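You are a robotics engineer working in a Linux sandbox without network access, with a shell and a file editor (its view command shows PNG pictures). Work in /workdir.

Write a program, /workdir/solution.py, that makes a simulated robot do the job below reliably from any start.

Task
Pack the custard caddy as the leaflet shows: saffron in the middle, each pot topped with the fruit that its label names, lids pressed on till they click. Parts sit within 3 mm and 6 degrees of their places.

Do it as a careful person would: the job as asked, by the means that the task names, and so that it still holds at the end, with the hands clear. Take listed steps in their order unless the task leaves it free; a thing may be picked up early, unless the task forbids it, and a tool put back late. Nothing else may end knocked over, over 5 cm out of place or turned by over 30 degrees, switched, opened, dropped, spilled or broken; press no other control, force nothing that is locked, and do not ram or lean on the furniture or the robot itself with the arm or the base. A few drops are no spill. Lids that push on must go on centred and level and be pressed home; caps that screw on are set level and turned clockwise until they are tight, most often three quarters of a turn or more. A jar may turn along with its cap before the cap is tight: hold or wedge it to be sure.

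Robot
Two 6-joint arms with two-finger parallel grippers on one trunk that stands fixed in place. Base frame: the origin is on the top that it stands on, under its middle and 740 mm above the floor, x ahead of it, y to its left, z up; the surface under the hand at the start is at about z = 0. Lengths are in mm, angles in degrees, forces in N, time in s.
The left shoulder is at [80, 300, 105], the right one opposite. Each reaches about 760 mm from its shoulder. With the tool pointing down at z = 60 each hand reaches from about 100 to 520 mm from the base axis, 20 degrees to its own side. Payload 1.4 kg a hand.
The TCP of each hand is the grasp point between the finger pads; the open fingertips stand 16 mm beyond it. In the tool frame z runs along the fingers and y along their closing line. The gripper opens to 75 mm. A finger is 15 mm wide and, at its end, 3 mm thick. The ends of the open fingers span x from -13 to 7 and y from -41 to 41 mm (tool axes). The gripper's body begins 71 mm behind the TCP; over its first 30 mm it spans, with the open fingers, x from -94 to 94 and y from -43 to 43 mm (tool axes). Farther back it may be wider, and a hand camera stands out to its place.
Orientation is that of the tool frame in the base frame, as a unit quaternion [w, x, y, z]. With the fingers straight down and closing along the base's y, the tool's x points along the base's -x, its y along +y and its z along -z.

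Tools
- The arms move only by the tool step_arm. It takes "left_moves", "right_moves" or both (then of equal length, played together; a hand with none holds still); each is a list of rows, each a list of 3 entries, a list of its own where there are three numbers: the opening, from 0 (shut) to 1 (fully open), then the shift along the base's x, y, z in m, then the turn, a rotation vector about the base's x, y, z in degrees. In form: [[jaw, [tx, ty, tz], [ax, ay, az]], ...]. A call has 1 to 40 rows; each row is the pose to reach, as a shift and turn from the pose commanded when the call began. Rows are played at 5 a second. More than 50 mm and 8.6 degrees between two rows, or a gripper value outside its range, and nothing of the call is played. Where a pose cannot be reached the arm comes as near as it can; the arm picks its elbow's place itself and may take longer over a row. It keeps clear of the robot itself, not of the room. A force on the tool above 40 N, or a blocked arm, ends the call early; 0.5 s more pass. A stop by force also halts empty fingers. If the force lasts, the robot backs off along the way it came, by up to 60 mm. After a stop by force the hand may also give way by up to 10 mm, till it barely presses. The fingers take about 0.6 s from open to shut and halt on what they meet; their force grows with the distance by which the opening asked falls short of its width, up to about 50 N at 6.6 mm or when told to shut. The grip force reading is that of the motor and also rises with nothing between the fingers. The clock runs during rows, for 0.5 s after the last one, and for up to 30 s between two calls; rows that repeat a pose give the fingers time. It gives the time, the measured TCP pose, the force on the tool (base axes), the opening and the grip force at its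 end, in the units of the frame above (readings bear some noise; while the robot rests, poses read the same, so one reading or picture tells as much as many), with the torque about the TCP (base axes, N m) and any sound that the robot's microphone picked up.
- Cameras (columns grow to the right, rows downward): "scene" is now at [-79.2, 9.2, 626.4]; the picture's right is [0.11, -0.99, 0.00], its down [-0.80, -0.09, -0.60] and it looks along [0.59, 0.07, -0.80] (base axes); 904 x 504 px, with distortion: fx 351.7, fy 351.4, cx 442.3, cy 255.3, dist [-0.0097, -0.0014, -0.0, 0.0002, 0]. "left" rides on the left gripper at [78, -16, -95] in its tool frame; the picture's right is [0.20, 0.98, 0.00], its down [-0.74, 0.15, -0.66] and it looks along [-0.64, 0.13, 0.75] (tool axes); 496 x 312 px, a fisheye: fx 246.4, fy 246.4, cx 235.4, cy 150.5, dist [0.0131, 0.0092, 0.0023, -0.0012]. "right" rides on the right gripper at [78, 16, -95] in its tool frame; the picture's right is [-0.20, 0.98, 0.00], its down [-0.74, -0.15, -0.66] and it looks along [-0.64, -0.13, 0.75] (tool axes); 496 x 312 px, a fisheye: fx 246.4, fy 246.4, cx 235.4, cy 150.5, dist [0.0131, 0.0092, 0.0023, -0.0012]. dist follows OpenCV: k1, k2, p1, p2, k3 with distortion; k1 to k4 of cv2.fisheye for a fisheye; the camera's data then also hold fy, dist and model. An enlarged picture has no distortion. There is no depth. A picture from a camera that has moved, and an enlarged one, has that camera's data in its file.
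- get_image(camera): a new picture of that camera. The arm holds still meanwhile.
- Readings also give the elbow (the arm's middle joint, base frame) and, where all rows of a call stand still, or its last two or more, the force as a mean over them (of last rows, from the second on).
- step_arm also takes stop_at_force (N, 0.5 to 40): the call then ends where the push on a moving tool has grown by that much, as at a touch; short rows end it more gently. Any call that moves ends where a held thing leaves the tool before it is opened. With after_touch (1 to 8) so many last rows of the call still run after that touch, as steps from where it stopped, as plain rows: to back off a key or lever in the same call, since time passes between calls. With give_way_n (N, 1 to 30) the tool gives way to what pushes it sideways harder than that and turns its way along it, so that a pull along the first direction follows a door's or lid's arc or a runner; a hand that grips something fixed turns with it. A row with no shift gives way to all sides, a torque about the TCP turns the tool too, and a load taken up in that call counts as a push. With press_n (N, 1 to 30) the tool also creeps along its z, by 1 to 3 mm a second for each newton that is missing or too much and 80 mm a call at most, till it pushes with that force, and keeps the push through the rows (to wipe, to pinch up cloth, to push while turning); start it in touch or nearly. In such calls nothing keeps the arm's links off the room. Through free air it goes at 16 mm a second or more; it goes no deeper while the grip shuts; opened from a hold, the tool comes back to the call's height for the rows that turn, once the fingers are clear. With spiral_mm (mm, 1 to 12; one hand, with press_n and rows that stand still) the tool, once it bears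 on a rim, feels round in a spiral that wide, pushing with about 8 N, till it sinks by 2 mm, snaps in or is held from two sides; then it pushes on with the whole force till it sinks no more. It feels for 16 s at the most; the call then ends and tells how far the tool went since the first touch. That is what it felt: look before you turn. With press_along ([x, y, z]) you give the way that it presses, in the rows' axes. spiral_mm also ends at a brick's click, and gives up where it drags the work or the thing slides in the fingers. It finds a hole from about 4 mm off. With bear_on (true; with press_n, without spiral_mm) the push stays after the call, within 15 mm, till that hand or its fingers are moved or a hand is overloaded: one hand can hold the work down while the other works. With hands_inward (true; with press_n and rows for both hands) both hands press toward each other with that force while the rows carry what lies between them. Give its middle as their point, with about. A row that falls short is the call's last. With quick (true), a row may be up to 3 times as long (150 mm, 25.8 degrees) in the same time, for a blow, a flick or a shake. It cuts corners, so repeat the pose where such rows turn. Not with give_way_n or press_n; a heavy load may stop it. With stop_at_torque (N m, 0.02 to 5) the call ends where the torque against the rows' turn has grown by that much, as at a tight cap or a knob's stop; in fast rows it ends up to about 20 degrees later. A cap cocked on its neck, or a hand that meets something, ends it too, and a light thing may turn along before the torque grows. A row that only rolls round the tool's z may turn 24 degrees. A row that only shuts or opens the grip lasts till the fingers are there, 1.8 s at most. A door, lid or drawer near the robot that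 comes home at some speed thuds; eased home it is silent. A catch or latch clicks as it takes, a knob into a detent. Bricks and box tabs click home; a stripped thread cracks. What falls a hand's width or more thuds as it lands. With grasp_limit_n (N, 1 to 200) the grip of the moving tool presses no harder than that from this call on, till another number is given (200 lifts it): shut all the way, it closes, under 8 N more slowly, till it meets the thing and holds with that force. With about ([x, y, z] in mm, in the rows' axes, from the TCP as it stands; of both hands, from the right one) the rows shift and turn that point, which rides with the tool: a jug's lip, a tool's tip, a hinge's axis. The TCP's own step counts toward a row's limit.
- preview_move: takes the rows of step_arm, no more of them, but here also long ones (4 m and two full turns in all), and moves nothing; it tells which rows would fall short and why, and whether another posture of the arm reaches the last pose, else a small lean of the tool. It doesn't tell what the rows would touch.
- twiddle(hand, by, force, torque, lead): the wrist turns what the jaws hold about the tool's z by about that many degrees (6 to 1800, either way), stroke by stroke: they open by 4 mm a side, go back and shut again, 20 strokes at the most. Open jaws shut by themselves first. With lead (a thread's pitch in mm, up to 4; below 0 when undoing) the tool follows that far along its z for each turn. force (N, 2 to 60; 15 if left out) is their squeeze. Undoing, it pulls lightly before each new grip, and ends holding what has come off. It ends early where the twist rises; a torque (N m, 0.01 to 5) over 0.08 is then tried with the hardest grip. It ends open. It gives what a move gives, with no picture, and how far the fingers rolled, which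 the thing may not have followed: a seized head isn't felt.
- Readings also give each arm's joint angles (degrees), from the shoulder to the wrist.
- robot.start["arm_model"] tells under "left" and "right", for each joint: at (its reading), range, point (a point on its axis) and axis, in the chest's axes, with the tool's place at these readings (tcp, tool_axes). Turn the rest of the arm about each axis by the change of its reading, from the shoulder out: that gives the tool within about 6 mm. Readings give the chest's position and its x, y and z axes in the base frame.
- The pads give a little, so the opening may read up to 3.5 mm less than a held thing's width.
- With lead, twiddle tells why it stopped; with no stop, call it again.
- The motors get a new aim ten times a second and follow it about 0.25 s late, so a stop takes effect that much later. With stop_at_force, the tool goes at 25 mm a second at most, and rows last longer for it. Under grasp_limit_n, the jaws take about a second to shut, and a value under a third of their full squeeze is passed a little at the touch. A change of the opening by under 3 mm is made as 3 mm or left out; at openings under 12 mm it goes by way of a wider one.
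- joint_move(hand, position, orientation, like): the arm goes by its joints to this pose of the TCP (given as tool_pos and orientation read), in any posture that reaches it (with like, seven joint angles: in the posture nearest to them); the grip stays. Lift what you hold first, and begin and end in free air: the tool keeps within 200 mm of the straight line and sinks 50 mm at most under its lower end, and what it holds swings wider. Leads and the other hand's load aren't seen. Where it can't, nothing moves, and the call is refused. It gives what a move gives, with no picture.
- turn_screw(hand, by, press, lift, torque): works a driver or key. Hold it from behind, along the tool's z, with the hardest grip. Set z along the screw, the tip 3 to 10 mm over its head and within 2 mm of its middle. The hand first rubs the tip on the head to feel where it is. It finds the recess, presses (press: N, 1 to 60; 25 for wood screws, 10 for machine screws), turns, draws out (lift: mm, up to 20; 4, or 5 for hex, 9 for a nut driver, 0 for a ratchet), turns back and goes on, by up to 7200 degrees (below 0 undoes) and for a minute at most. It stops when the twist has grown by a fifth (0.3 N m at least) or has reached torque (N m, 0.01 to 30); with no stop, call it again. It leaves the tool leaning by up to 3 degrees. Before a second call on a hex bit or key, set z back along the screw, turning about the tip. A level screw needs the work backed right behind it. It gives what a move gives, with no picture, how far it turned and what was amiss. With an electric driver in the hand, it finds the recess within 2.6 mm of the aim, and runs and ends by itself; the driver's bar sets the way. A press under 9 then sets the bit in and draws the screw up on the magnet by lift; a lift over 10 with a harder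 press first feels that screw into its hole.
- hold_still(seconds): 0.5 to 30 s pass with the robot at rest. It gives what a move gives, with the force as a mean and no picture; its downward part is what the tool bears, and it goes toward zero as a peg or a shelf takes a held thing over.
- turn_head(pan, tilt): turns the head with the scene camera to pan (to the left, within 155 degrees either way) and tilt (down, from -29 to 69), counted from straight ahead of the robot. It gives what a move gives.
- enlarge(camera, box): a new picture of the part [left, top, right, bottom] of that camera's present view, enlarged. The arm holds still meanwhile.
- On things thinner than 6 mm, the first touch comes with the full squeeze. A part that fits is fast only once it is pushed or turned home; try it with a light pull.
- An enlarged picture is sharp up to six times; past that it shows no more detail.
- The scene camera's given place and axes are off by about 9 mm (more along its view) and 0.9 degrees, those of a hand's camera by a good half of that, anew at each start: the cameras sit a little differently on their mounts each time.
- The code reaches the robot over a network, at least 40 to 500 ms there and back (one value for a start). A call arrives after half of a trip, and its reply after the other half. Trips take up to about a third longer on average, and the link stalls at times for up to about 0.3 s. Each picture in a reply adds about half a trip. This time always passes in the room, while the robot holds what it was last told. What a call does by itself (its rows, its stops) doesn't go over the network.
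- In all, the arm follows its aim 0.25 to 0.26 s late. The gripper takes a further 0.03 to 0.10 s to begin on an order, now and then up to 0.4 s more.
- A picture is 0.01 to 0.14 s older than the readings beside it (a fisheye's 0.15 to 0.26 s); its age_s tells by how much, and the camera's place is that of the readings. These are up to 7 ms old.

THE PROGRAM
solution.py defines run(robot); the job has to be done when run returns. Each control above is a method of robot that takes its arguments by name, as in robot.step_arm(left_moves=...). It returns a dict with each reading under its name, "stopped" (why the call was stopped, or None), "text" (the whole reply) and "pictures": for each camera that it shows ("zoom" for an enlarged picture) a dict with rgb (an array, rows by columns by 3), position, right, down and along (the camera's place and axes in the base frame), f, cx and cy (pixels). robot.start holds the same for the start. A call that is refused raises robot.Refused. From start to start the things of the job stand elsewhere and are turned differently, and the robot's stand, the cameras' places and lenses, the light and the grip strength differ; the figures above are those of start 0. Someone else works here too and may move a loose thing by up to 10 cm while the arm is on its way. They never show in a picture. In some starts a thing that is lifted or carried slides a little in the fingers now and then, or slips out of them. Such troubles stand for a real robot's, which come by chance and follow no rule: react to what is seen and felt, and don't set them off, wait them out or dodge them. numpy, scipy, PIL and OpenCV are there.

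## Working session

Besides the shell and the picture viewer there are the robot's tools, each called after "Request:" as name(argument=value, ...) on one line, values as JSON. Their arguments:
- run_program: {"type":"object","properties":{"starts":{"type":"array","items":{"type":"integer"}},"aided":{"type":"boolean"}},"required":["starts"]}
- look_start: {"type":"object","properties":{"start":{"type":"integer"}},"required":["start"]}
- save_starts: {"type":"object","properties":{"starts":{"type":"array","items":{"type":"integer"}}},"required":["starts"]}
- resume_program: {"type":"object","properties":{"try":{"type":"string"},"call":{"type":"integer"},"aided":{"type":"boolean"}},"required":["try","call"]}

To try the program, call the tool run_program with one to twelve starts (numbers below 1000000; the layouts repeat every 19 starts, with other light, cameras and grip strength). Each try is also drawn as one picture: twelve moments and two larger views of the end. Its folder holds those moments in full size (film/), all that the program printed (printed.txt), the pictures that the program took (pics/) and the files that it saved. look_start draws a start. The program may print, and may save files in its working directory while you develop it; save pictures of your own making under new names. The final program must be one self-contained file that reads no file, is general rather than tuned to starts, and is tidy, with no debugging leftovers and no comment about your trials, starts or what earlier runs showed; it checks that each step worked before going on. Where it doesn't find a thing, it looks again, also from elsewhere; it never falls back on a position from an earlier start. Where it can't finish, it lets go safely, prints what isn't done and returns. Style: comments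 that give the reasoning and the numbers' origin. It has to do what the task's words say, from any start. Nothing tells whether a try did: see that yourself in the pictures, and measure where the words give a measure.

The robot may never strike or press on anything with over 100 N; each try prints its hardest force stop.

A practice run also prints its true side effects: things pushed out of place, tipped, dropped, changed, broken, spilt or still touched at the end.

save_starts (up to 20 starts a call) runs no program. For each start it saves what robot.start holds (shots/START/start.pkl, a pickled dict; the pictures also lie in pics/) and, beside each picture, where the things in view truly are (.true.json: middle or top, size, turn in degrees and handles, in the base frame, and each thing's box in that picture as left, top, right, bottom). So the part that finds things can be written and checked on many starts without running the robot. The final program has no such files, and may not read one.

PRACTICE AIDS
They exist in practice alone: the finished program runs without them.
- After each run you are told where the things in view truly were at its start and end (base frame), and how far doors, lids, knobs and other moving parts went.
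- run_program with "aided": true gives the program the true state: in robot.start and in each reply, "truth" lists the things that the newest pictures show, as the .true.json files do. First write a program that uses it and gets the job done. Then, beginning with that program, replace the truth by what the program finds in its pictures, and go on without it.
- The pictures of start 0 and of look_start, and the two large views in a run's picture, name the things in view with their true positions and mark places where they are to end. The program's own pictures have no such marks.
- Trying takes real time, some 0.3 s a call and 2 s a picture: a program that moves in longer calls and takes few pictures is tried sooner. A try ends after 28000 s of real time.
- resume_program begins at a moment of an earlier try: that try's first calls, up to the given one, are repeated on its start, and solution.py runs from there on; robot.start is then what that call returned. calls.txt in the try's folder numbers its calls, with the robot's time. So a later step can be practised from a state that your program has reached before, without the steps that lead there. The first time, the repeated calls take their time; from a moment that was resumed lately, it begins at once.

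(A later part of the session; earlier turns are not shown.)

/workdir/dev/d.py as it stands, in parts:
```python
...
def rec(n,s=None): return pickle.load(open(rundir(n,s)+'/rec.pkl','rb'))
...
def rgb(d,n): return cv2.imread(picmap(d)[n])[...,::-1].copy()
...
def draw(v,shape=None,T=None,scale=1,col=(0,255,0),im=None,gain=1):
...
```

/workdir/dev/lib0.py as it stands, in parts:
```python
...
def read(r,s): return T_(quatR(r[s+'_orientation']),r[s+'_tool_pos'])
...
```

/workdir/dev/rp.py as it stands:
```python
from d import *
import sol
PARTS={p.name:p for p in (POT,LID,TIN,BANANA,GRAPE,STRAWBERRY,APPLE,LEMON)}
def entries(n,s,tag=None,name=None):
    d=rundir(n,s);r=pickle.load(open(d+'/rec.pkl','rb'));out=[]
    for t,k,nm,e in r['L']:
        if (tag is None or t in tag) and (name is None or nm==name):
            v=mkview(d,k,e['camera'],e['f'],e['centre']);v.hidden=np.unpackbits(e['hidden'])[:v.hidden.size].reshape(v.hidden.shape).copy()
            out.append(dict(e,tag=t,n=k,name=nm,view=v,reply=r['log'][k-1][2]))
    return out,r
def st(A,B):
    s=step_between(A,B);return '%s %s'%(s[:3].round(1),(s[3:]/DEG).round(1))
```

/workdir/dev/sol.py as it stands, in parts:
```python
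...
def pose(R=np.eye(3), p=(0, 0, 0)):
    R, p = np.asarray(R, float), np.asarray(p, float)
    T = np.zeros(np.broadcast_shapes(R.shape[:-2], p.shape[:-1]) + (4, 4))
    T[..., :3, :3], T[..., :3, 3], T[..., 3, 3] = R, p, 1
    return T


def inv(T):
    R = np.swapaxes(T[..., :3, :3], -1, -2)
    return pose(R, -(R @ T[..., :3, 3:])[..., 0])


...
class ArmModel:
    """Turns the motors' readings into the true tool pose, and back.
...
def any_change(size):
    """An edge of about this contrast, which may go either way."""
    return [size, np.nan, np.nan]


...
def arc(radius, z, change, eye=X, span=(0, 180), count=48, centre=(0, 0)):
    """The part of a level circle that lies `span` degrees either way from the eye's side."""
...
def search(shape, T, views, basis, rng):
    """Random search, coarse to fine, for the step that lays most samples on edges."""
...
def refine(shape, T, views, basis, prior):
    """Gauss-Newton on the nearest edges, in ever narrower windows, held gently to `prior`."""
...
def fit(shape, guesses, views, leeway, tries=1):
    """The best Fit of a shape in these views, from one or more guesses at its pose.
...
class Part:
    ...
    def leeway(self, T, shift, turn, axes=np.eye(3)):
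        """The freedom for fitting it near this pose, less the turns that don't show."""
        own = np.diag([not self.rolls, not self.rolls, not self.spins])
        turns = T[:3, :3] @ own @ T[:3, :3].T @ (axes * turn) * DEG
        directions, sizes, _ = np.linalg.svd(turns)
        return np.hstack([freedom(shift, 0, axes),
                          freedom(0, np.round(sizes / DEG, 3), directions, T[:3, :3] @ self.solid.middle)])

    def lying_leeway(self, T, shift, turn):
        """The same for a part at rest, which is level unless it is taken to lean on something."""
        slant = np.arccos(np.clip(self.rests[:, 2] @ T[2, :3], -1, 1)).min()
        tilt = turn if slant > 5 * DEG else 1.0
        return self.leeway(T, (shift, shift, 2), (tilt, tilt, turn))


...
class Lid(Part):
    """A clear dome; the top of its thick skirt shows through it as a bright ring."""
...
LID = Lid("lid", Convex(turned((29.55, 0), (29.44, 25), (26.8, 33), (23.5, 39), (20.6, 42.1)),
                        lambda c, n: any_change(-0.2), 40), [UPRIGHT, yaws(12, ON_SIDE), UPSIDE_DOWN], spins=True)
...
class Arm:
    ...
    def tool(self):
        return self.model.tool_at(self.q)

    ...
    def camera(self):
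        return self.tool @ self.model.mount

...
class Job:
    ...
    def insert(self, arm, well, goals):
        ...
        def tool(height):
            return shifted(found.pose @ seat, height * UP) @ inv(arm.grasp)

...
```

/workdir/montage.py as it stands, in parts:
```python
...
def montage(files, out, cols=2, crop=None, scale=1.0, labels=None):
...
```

View /workdir/tmp/m0.png

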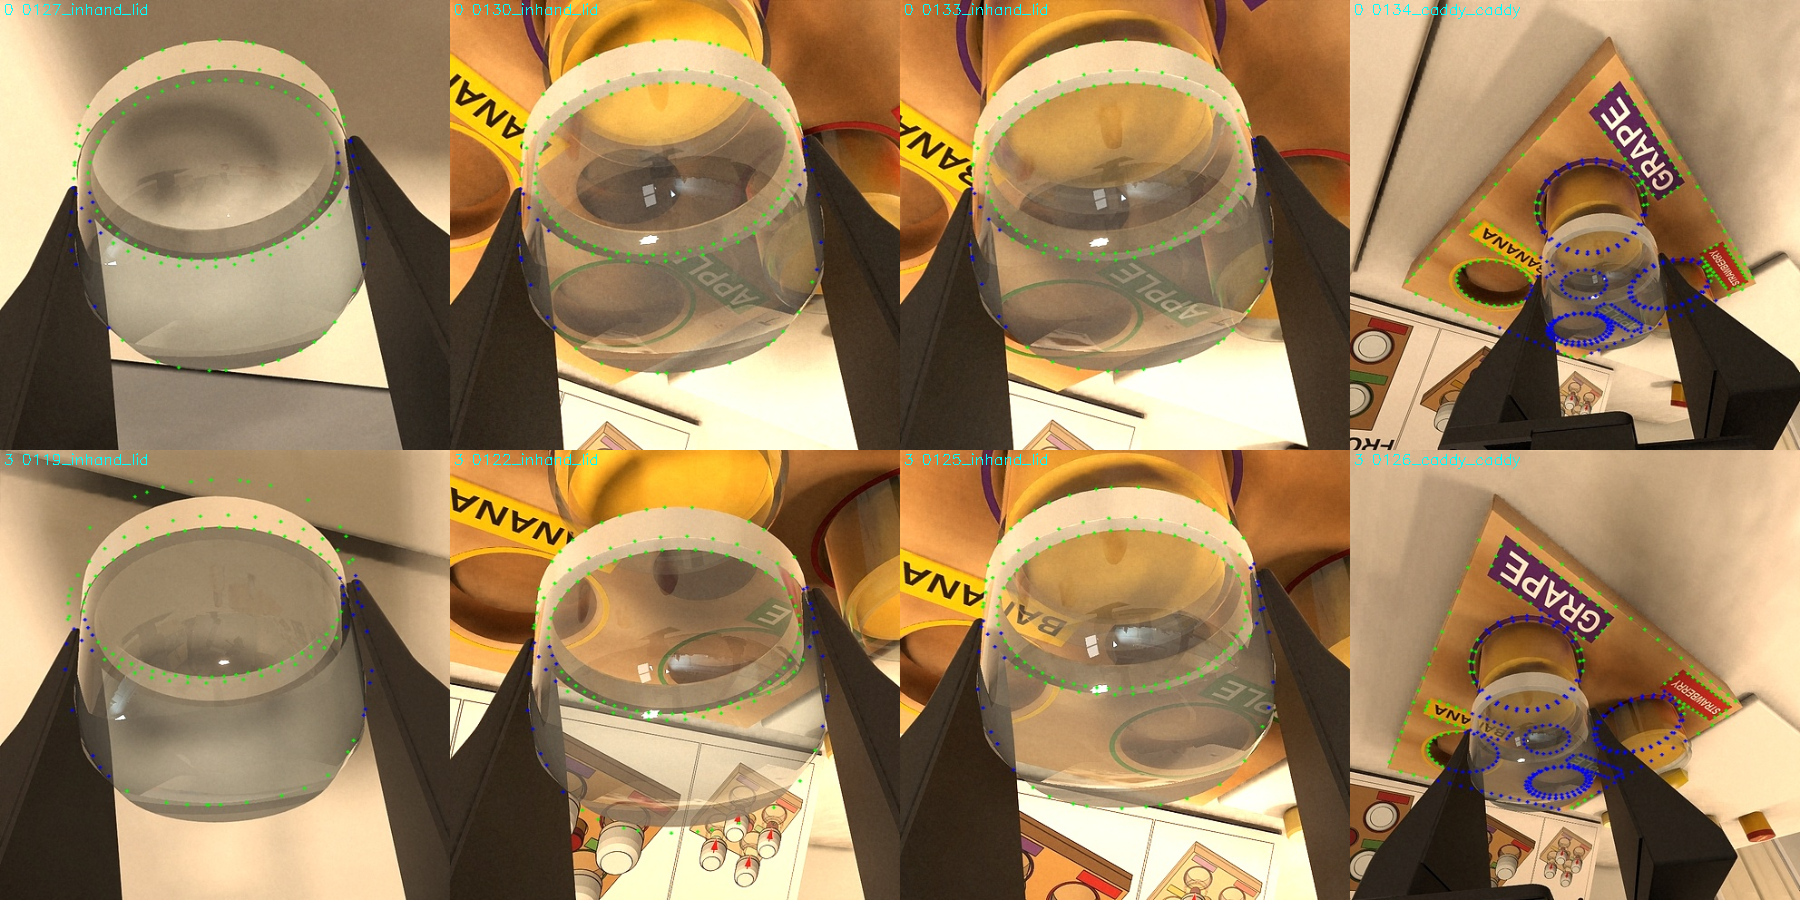

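```bash
cd /workdir && cat > tmp/a2.py <<'E'
import sys;sys.path.insert(0,'dev')
from rp import *
def edges(self,eye):
    c=any_change(0.15)
    return np.vstack([self.hull.edges(eye),arc(26.6,8.1,c,count=44),arc(29.55,8.1,c,count=44),arc(26.6,0,c,eye,(115,180),56),arc(29.55,0,any_change(0.25),eye,(0,70),56)])
Lid.edges=edges
ims=[]
for s in (0,3):
    E,r=entries(17,s,('inspect','in hand'),'lid')
    m=ArmModel('right',*r['models']['right']);G=None
    for e in E:
        v=e['view'];tool=v.camera@inv(m.mount)
        if e['tag']=='inspect': f=fit(LID,e['guess'],[v],LID.lying_leeway(e['guess'],2,3),tries=2);g=e['guess']
        else:
            if G is None: G=inv(tool)@e['guess']
            g=tool@G
            f=fit(LID,g,[v],LID.leeway(g,(1.5,.7,1.5),(1,3,1.5),tool[:3,:3]),tries=4)
        mid=pose(p=LID.solid.middle)
        print(s,e['n'],e['tag'],'%.2f'%f.score,st(inv(tool)@g@mid,inv(tool)@f.pose@mid),(inv(tool)@f.pose@mid)[:3,2:].T.round(2))
        ims.append(draw(v,LID,f.pose,scale=.9,gain=130/v.rgb.mean()))
montage(ims,'tmp/m0.png',4)
E
python3 tmp/a2.py
```

```text
0 118 inspect 0.73 [-2.7 -0.7 -1.3] [ 0.5 -0.1 -0.1] [[-0.25  0.01 -0.97]
 [-6.12 -1.8  92.46]]
0 120 inspect 0.72 [ 0.1  0.6 -0.4] [ 0.2 -0.  -0.1] [[-0.26  0.   -0.97]
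 [-0.11  1.03 94.68]]
0 122 inspect 0.71 [-0.9 -1.2  0.2] [-0.1 -0.   0. ] [[-0.25 -0.   -0.97]
 [-3.66  0.05 48.74]]
0 127 in hand 0.56 [-1.7 -0.3  4.1] [-0.3 -2.5  0.1] [[-0.22 -0.01 -0.98]
 [-2.85 -0.4   5.54]]
0 130 in hand 0.59 [ 0.   0.1 -0.1] [-0.1  0.1  0. ] [[-0.26 -0.   -0.96]
 [-1.13  0.04  1.37]]
0 133 in hand 0.72 [ 0.2  0.2 -0.3] [ 0.2  0.  -0.1] [[-0.26  0.   -0.96]
 [-0.94  0.16  1.14]]
3 111 inspect 0.71 [-0.7 -0.4 -2.6] [ 0.1 -0.8 -0. ] [[-0.24 -0.01 -0.97]
 [-2.77  2.11 92.27]]
3 113 inspect 0.70 [ 0.7  0.6 -0.1] [ 0. -0. -0.] [[-0.26  0.   -0.97]
 [-0.97  0.65 50.64]]
3 119 in hand 0.52 [-3.  -1.9  2.6] [-0.2 -1.4  0.1] [[-0.23 -0.01 -0.97]
 [-4.89 -0.69  3.67]]
3 122 in hand 0.74 [-0.9 -1.1 -1. ] [-0.1  0.3  0. ] [[-0.26 -0.   -0.96]
 [-2.82  0.12  0.04]]
3 125 in hand 0.70 [-0.9 -1.  -1. ] [-0.1  0.3  0. ] [[-0.26 -0.   -0.96]
 [-2.82  0.12  0.01]]
```

View /workdir/tmp/m0.png

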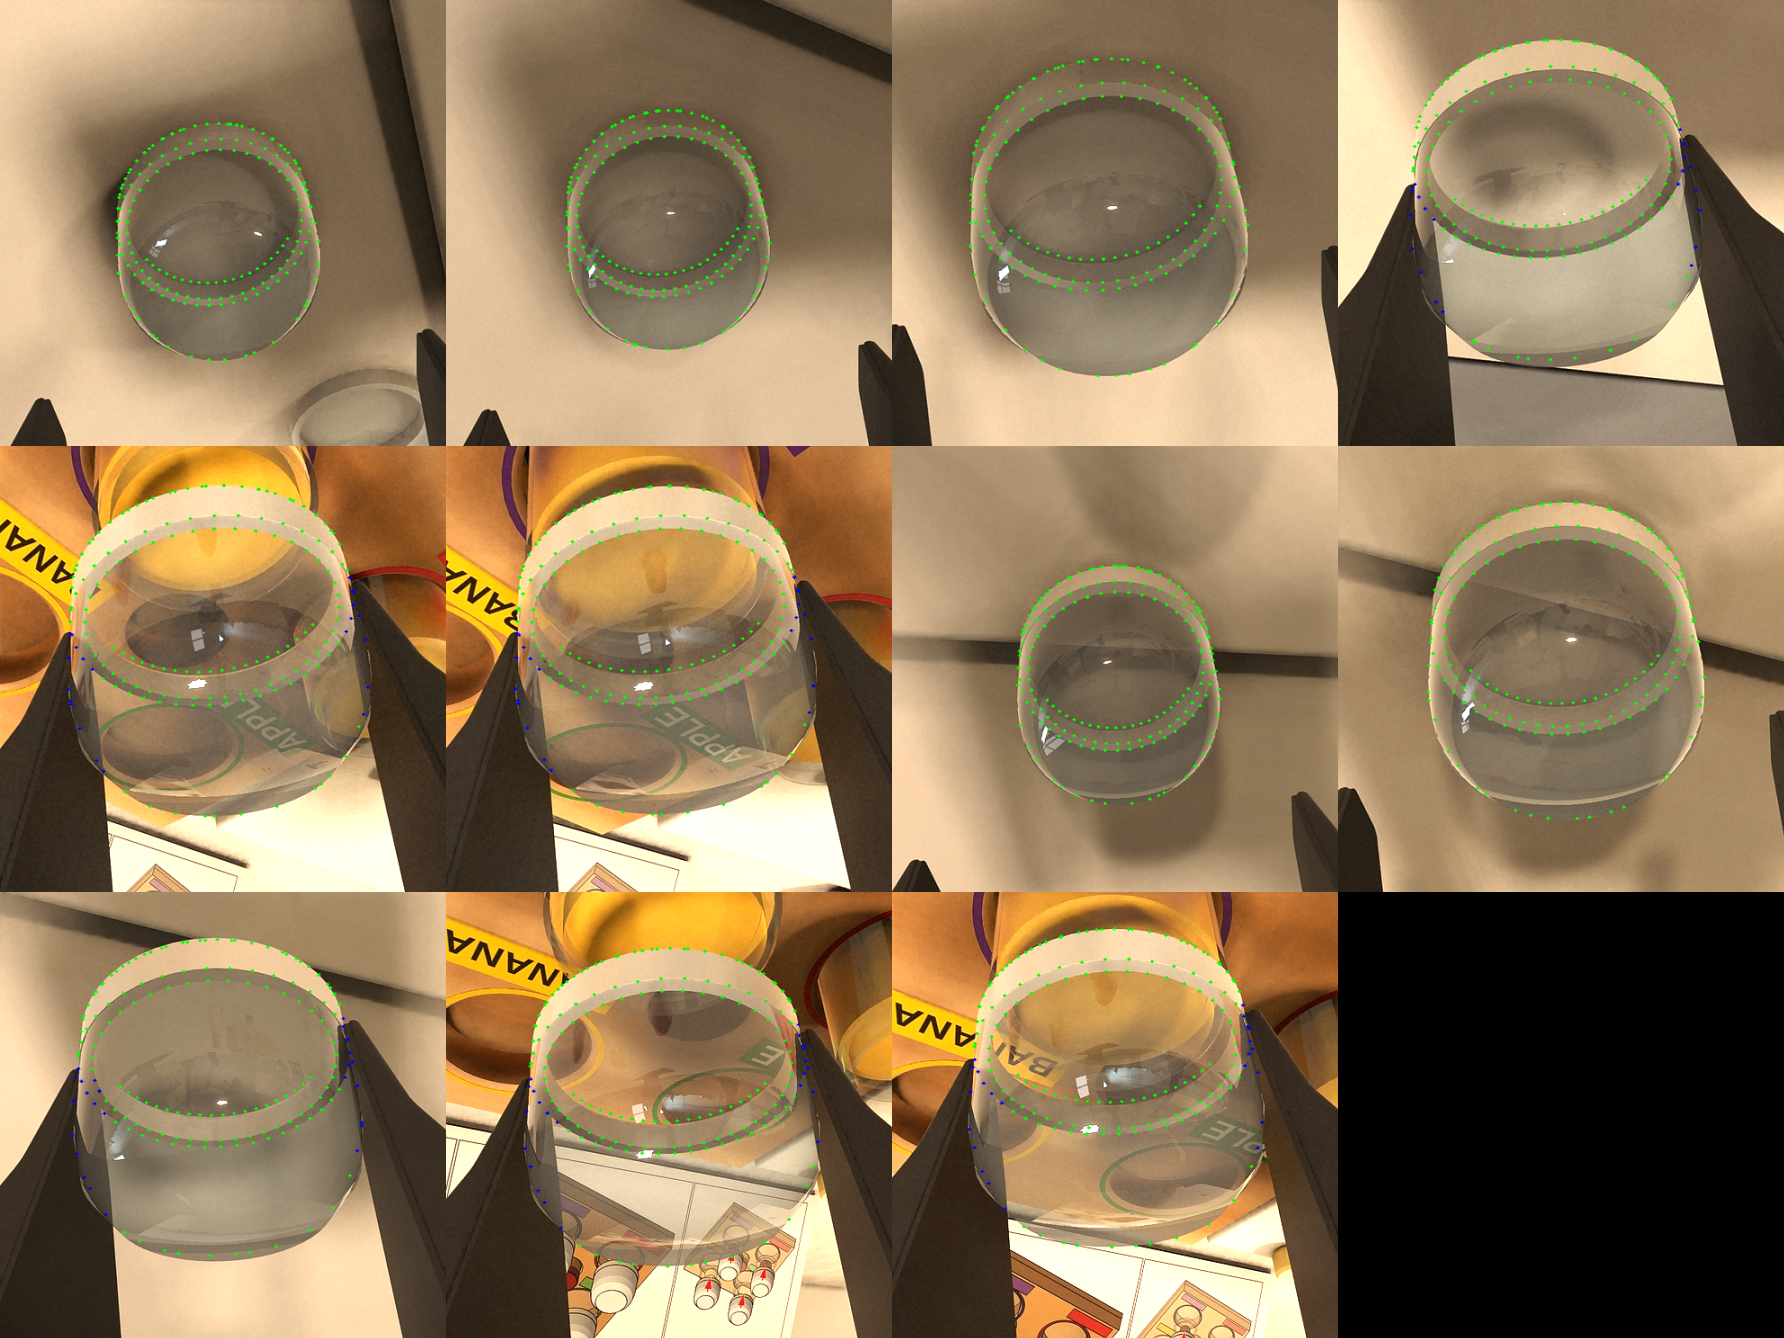

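```bash
cd /workdir && cat > tmp/a3.py <<'E'
exec(open('tmp/a2.py').read().split('ims=[]')[0])
for s in (0,3):
    E,r=entries(17,s,('in hand',),'lid')
    m=ArmModel('right',*r['models']['right']);G=None
    for e in E:
        v=e['view'];tool=v.camera@inv(m.mount)
        if G is None: G=inv(tool)@e['guess']
        g=tool@G;B=LID.leeway(g,(1.5,.7,1.5),(1,3,1.5),tool[:3,:3]);mid=pose(p=LID.solid.middle)
        t0=time.time();f=refine(LID,g,[v],B,g);t1=time.time()
        print(s,e['n'],'direct %.2f'%f.score,st(inv(tool)@g@mid,inv(tool)@f.pose@mid),'%.3f s'%(t1-t0))
        rng=np.random.default_rng(1);res=[]
        for k in range(16):
            T=g
            for share in (1,.4): T=search(LID,T,[v],share*B,rng)
            f=refine(LID,T,[v],B,g);res.append((f.score,st(inv(tool)@g@mid,inv(tool)@f.pose@mid)))
        print('   ',np.sort([x[0] for x in res]).round(2),max(res)[1],'%.3f s'%((time.time()-t1)/16))
E
python3 tmp/a3.py
```

```text
0 127 direct 0.49 [-1.5 -0.   3.2] [ 0.1 -1.4 -0. ] 0.054 s
    [0.56 0.56 0.56 0.56 0.56 0.56 0.56 0.56 0.56 0.56 0.56 0.56 0.56 0.56 0.56 0.56] [-1.7 -0.3  4.1] [-0.3 -2.5  0.1] 0.040 s
0 130 direct 0.59 [ 0.   0.1 -0.1] [-0.1  0.1  0. ] 0.028 s
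    [0.59 0.59 0.59 0.59 0.59 0.59 0.59 0.59 0.59 0.59 0.59 0.59 0.59 0.59 0.59 0.59] [ 0.   0.1 -0.1] [-0.1  0.1  0. ] 0.039 s
0 133 direct 0.72 [ 0.2  0.2 -0.3] [ 0.2  0.  -0.1] 0.024 s
    [0.72 0.72 0.72 0.72 0.72 0.72 0.72 0.72 0.72 0.72 0.72 0.72 0.72 0.72 0.72 0.72] [ 0.2  0.2 -0.3] [ 0.2  0.  -0.1] 0.026 s
3 119 direct 0.39 [-1.7 -0.6  1.1] [ 0.7 -1.1 -0.2] 0.028 s
    [0.52 0.52 0.52 0.52 0.52 0.52 0.52 0.52 0.52 0.52 0.52 0.52 0.52 0.52 0.52 0.52] [-3.  -1.9  2.6] [-0.2 -1.4  0.1] 0.026 s
3 122 direct 0.38 [-0.6 -0.7 -1. ] [-1.1  2.6  0.3] 0.017 s
    [0.74 0.74 0.74 0.74 0.74 0.74 0.74 0.74 0.74 0.74 0.74 0.74 0.74 0.74 0.74 0.74] [-0.9 -1.1 -1. ] [-0.1  0.3  0. ] 0.037 s
3 125 direct 0.26 [-0.2  0.5  0.2] [ 0.9 -1.9 -0.2] 0.018 s
    [0.7 0.7 0.7 0.7 0.7 0.7 0.7 0.7 0.7 0.7 0.7 0.7 0.7 0.7 0.7 0.7] [-0.9 -1.  -1. ] [-0.1  0.3  0. ] 0.030 s
```

```bash
cd /workdir && cat > tmp/a4.py <<'E'
exec(open('tmp/a2.py').read().split('ims=[]')[0])
ims=[]
for s in (0,3):
    E,r=entries(17,s,('in hand',),'lid')
    m=ArmModel('right',*r['models']['right'])
    v=E[2]['view'];tool=v.camera@inv(m.mount);g=E[2]['pose']
    G=inv(v.camera)@fit(LID,g,[v],LID.leeway(g,(1.5,.7,1.5),(1,3,1.5),tool[:3,:3]),tries=4).pose
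    for e in (E[0],E[2]):
        v=e['view'];print(v.f,v.centre)
        ims.append(draw(v,LID,v.camera@G,scale=1.6,gain=130/v.rgb.mean())[40:700])
montage(ims,'tmp/m0.png',2)
E
python3 tmp/a4.py
```

```text
742.4 [190.2 289.5]
741.9 [190.6 290.1]
696.7 [252.6 258.2]
683.4 [258.5 244.6]
```

View /workdir/tmp/m0.png

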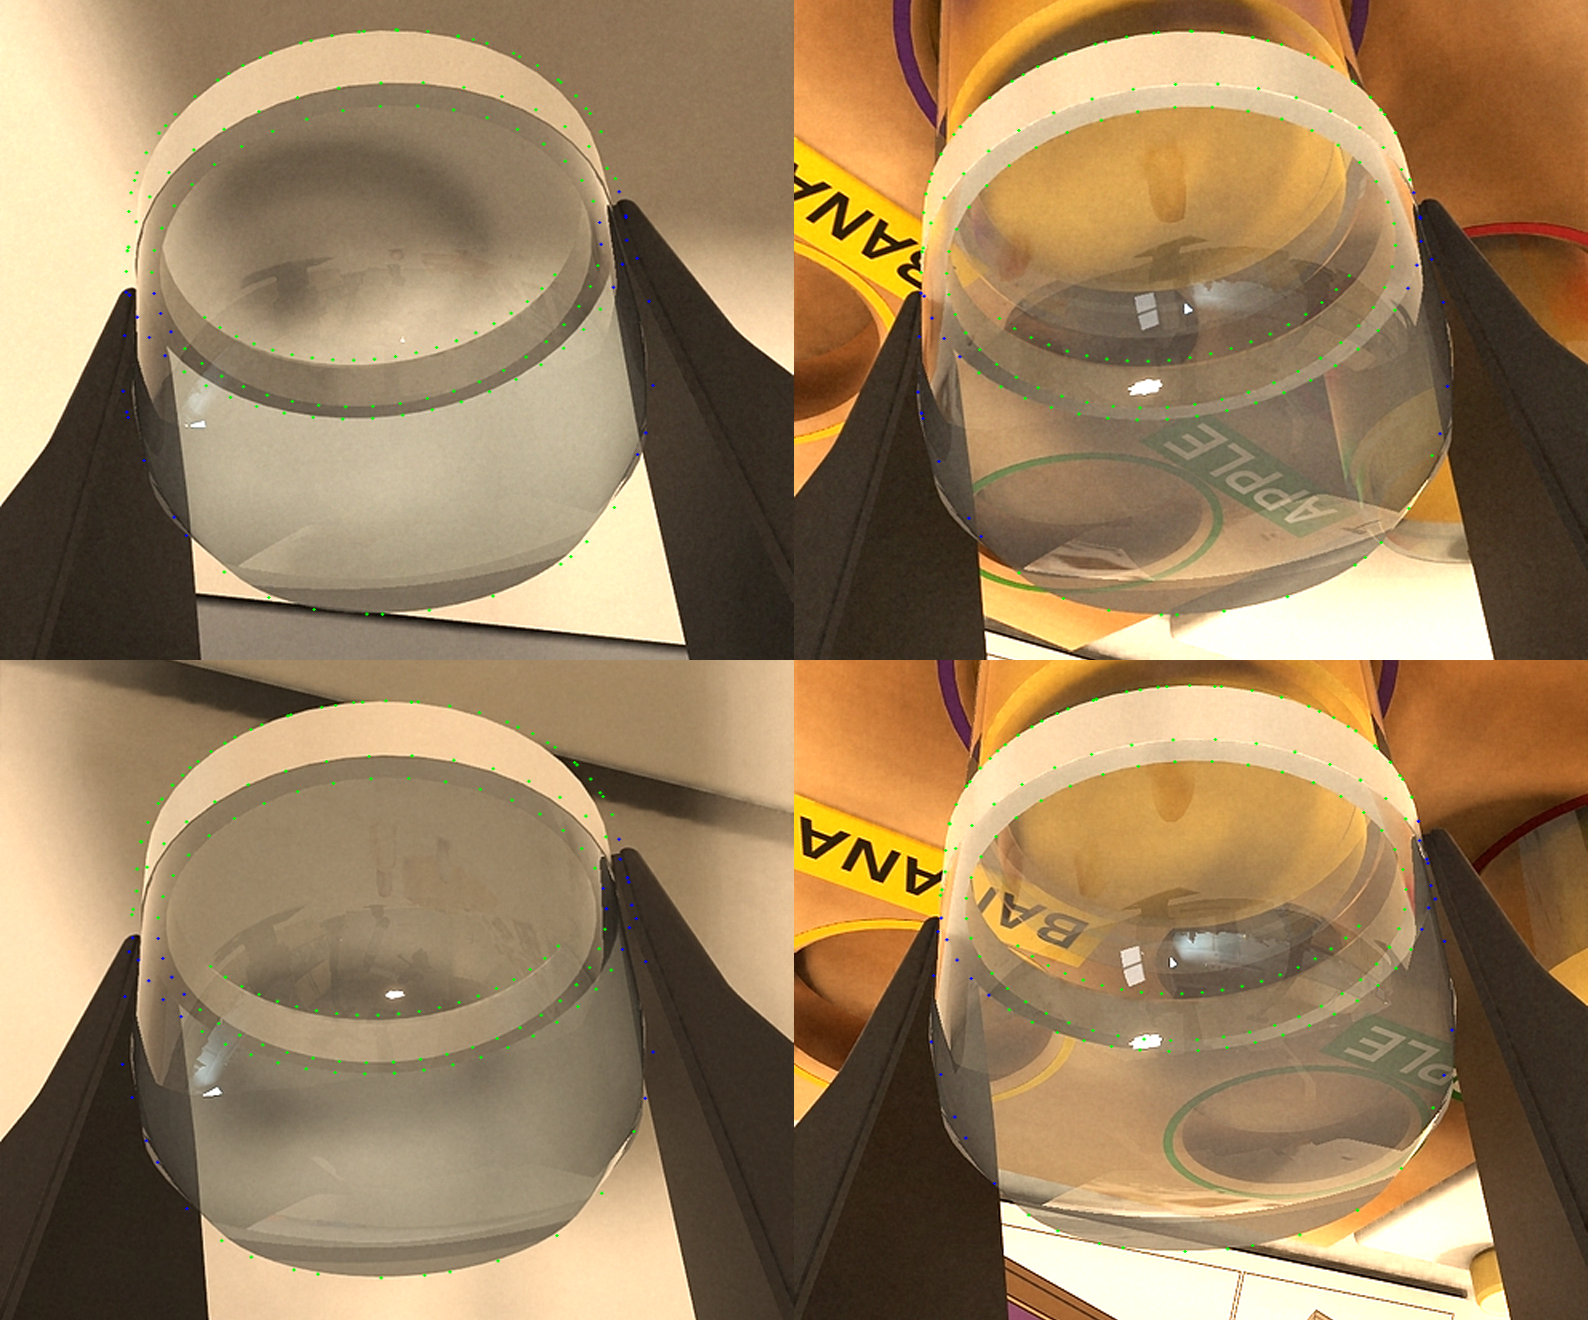

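```bash
cd /workdir && python3 - <<'E'
import sys;sys.path.insert(0,'dev')
from rp import *
for n,s,side,lo,hi in ((17,0,'right',123,135),(17,3,'right',115,128),(15,0,'left',240,256),(15,0,'left',279,292)):
    r=rec(n,s)
    print([(i+1,q['t'],q[side+'_gripper_width'],q[side+'_finger_force']) for i,(nm,kw,q) in enumerate(r['log']) if lo<=i<hi and nm=='step_arm'])
E
```

```text
[(124, 206.6, 75.0, 0.1), (125, 209.0, 55.8, 10.7), (126, 211.4, 55.8, 10.9), (128, 216.7, 55.8, 10.8), (129, 219.7, 57.5, 19.0), (132, 221.9, 58.0, 17.6), (135, 223.7, 58.0, 17.8)]
[(116, 229.1, 74.9, 0.2), (117, 231.7, 56.2, 11.7), (118, 234.3, 56.2, 12.1), (120, 239.9, 56.2, 11.7), (121, 243.2, 58.5, 18.7), (124, 246.6, 58.5, 18.9), (127, 249.1, 58.5, 19.0), (128, 250.4, 58.5, 19.0)]
[(241, 378.4, 56.5, 0.0), (242, 379.6, 56.5, 0.0), (243, 382.4, 35.5, 6.6), (244, 384.8, 35.5, 6.4), (246, 390.0, 35.5, 6.6), (247, 391.4, 35.5, 6.6), (250, 393.6, 35.5, 6.7), (251, 394.8, 35.5, 6.3), (252, 396.0, 35.5, 6.6), (253, 397.2, 35.5, 6.4), (254, 398.4, 35.5, 6.5), (255, 399.6, 35.5, 6.5), (256, 400.9, 35.5, 6.9)]
[(280, 433.7, 51.0, 0.1), (281, 436.3, 29.8, 3.8), (282, 438.7, 29.8, 3.3), (284, 443.9, 29.8, 4.0), (285, 448.7, 29.8, 3.7), (286, 453.5, 29.8, 4.0), (287, 455.4, 29.8, 3.9), (290, 457.4, 29.8, 3.9), (291, 458.6, 29.8, 3.8)]
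```

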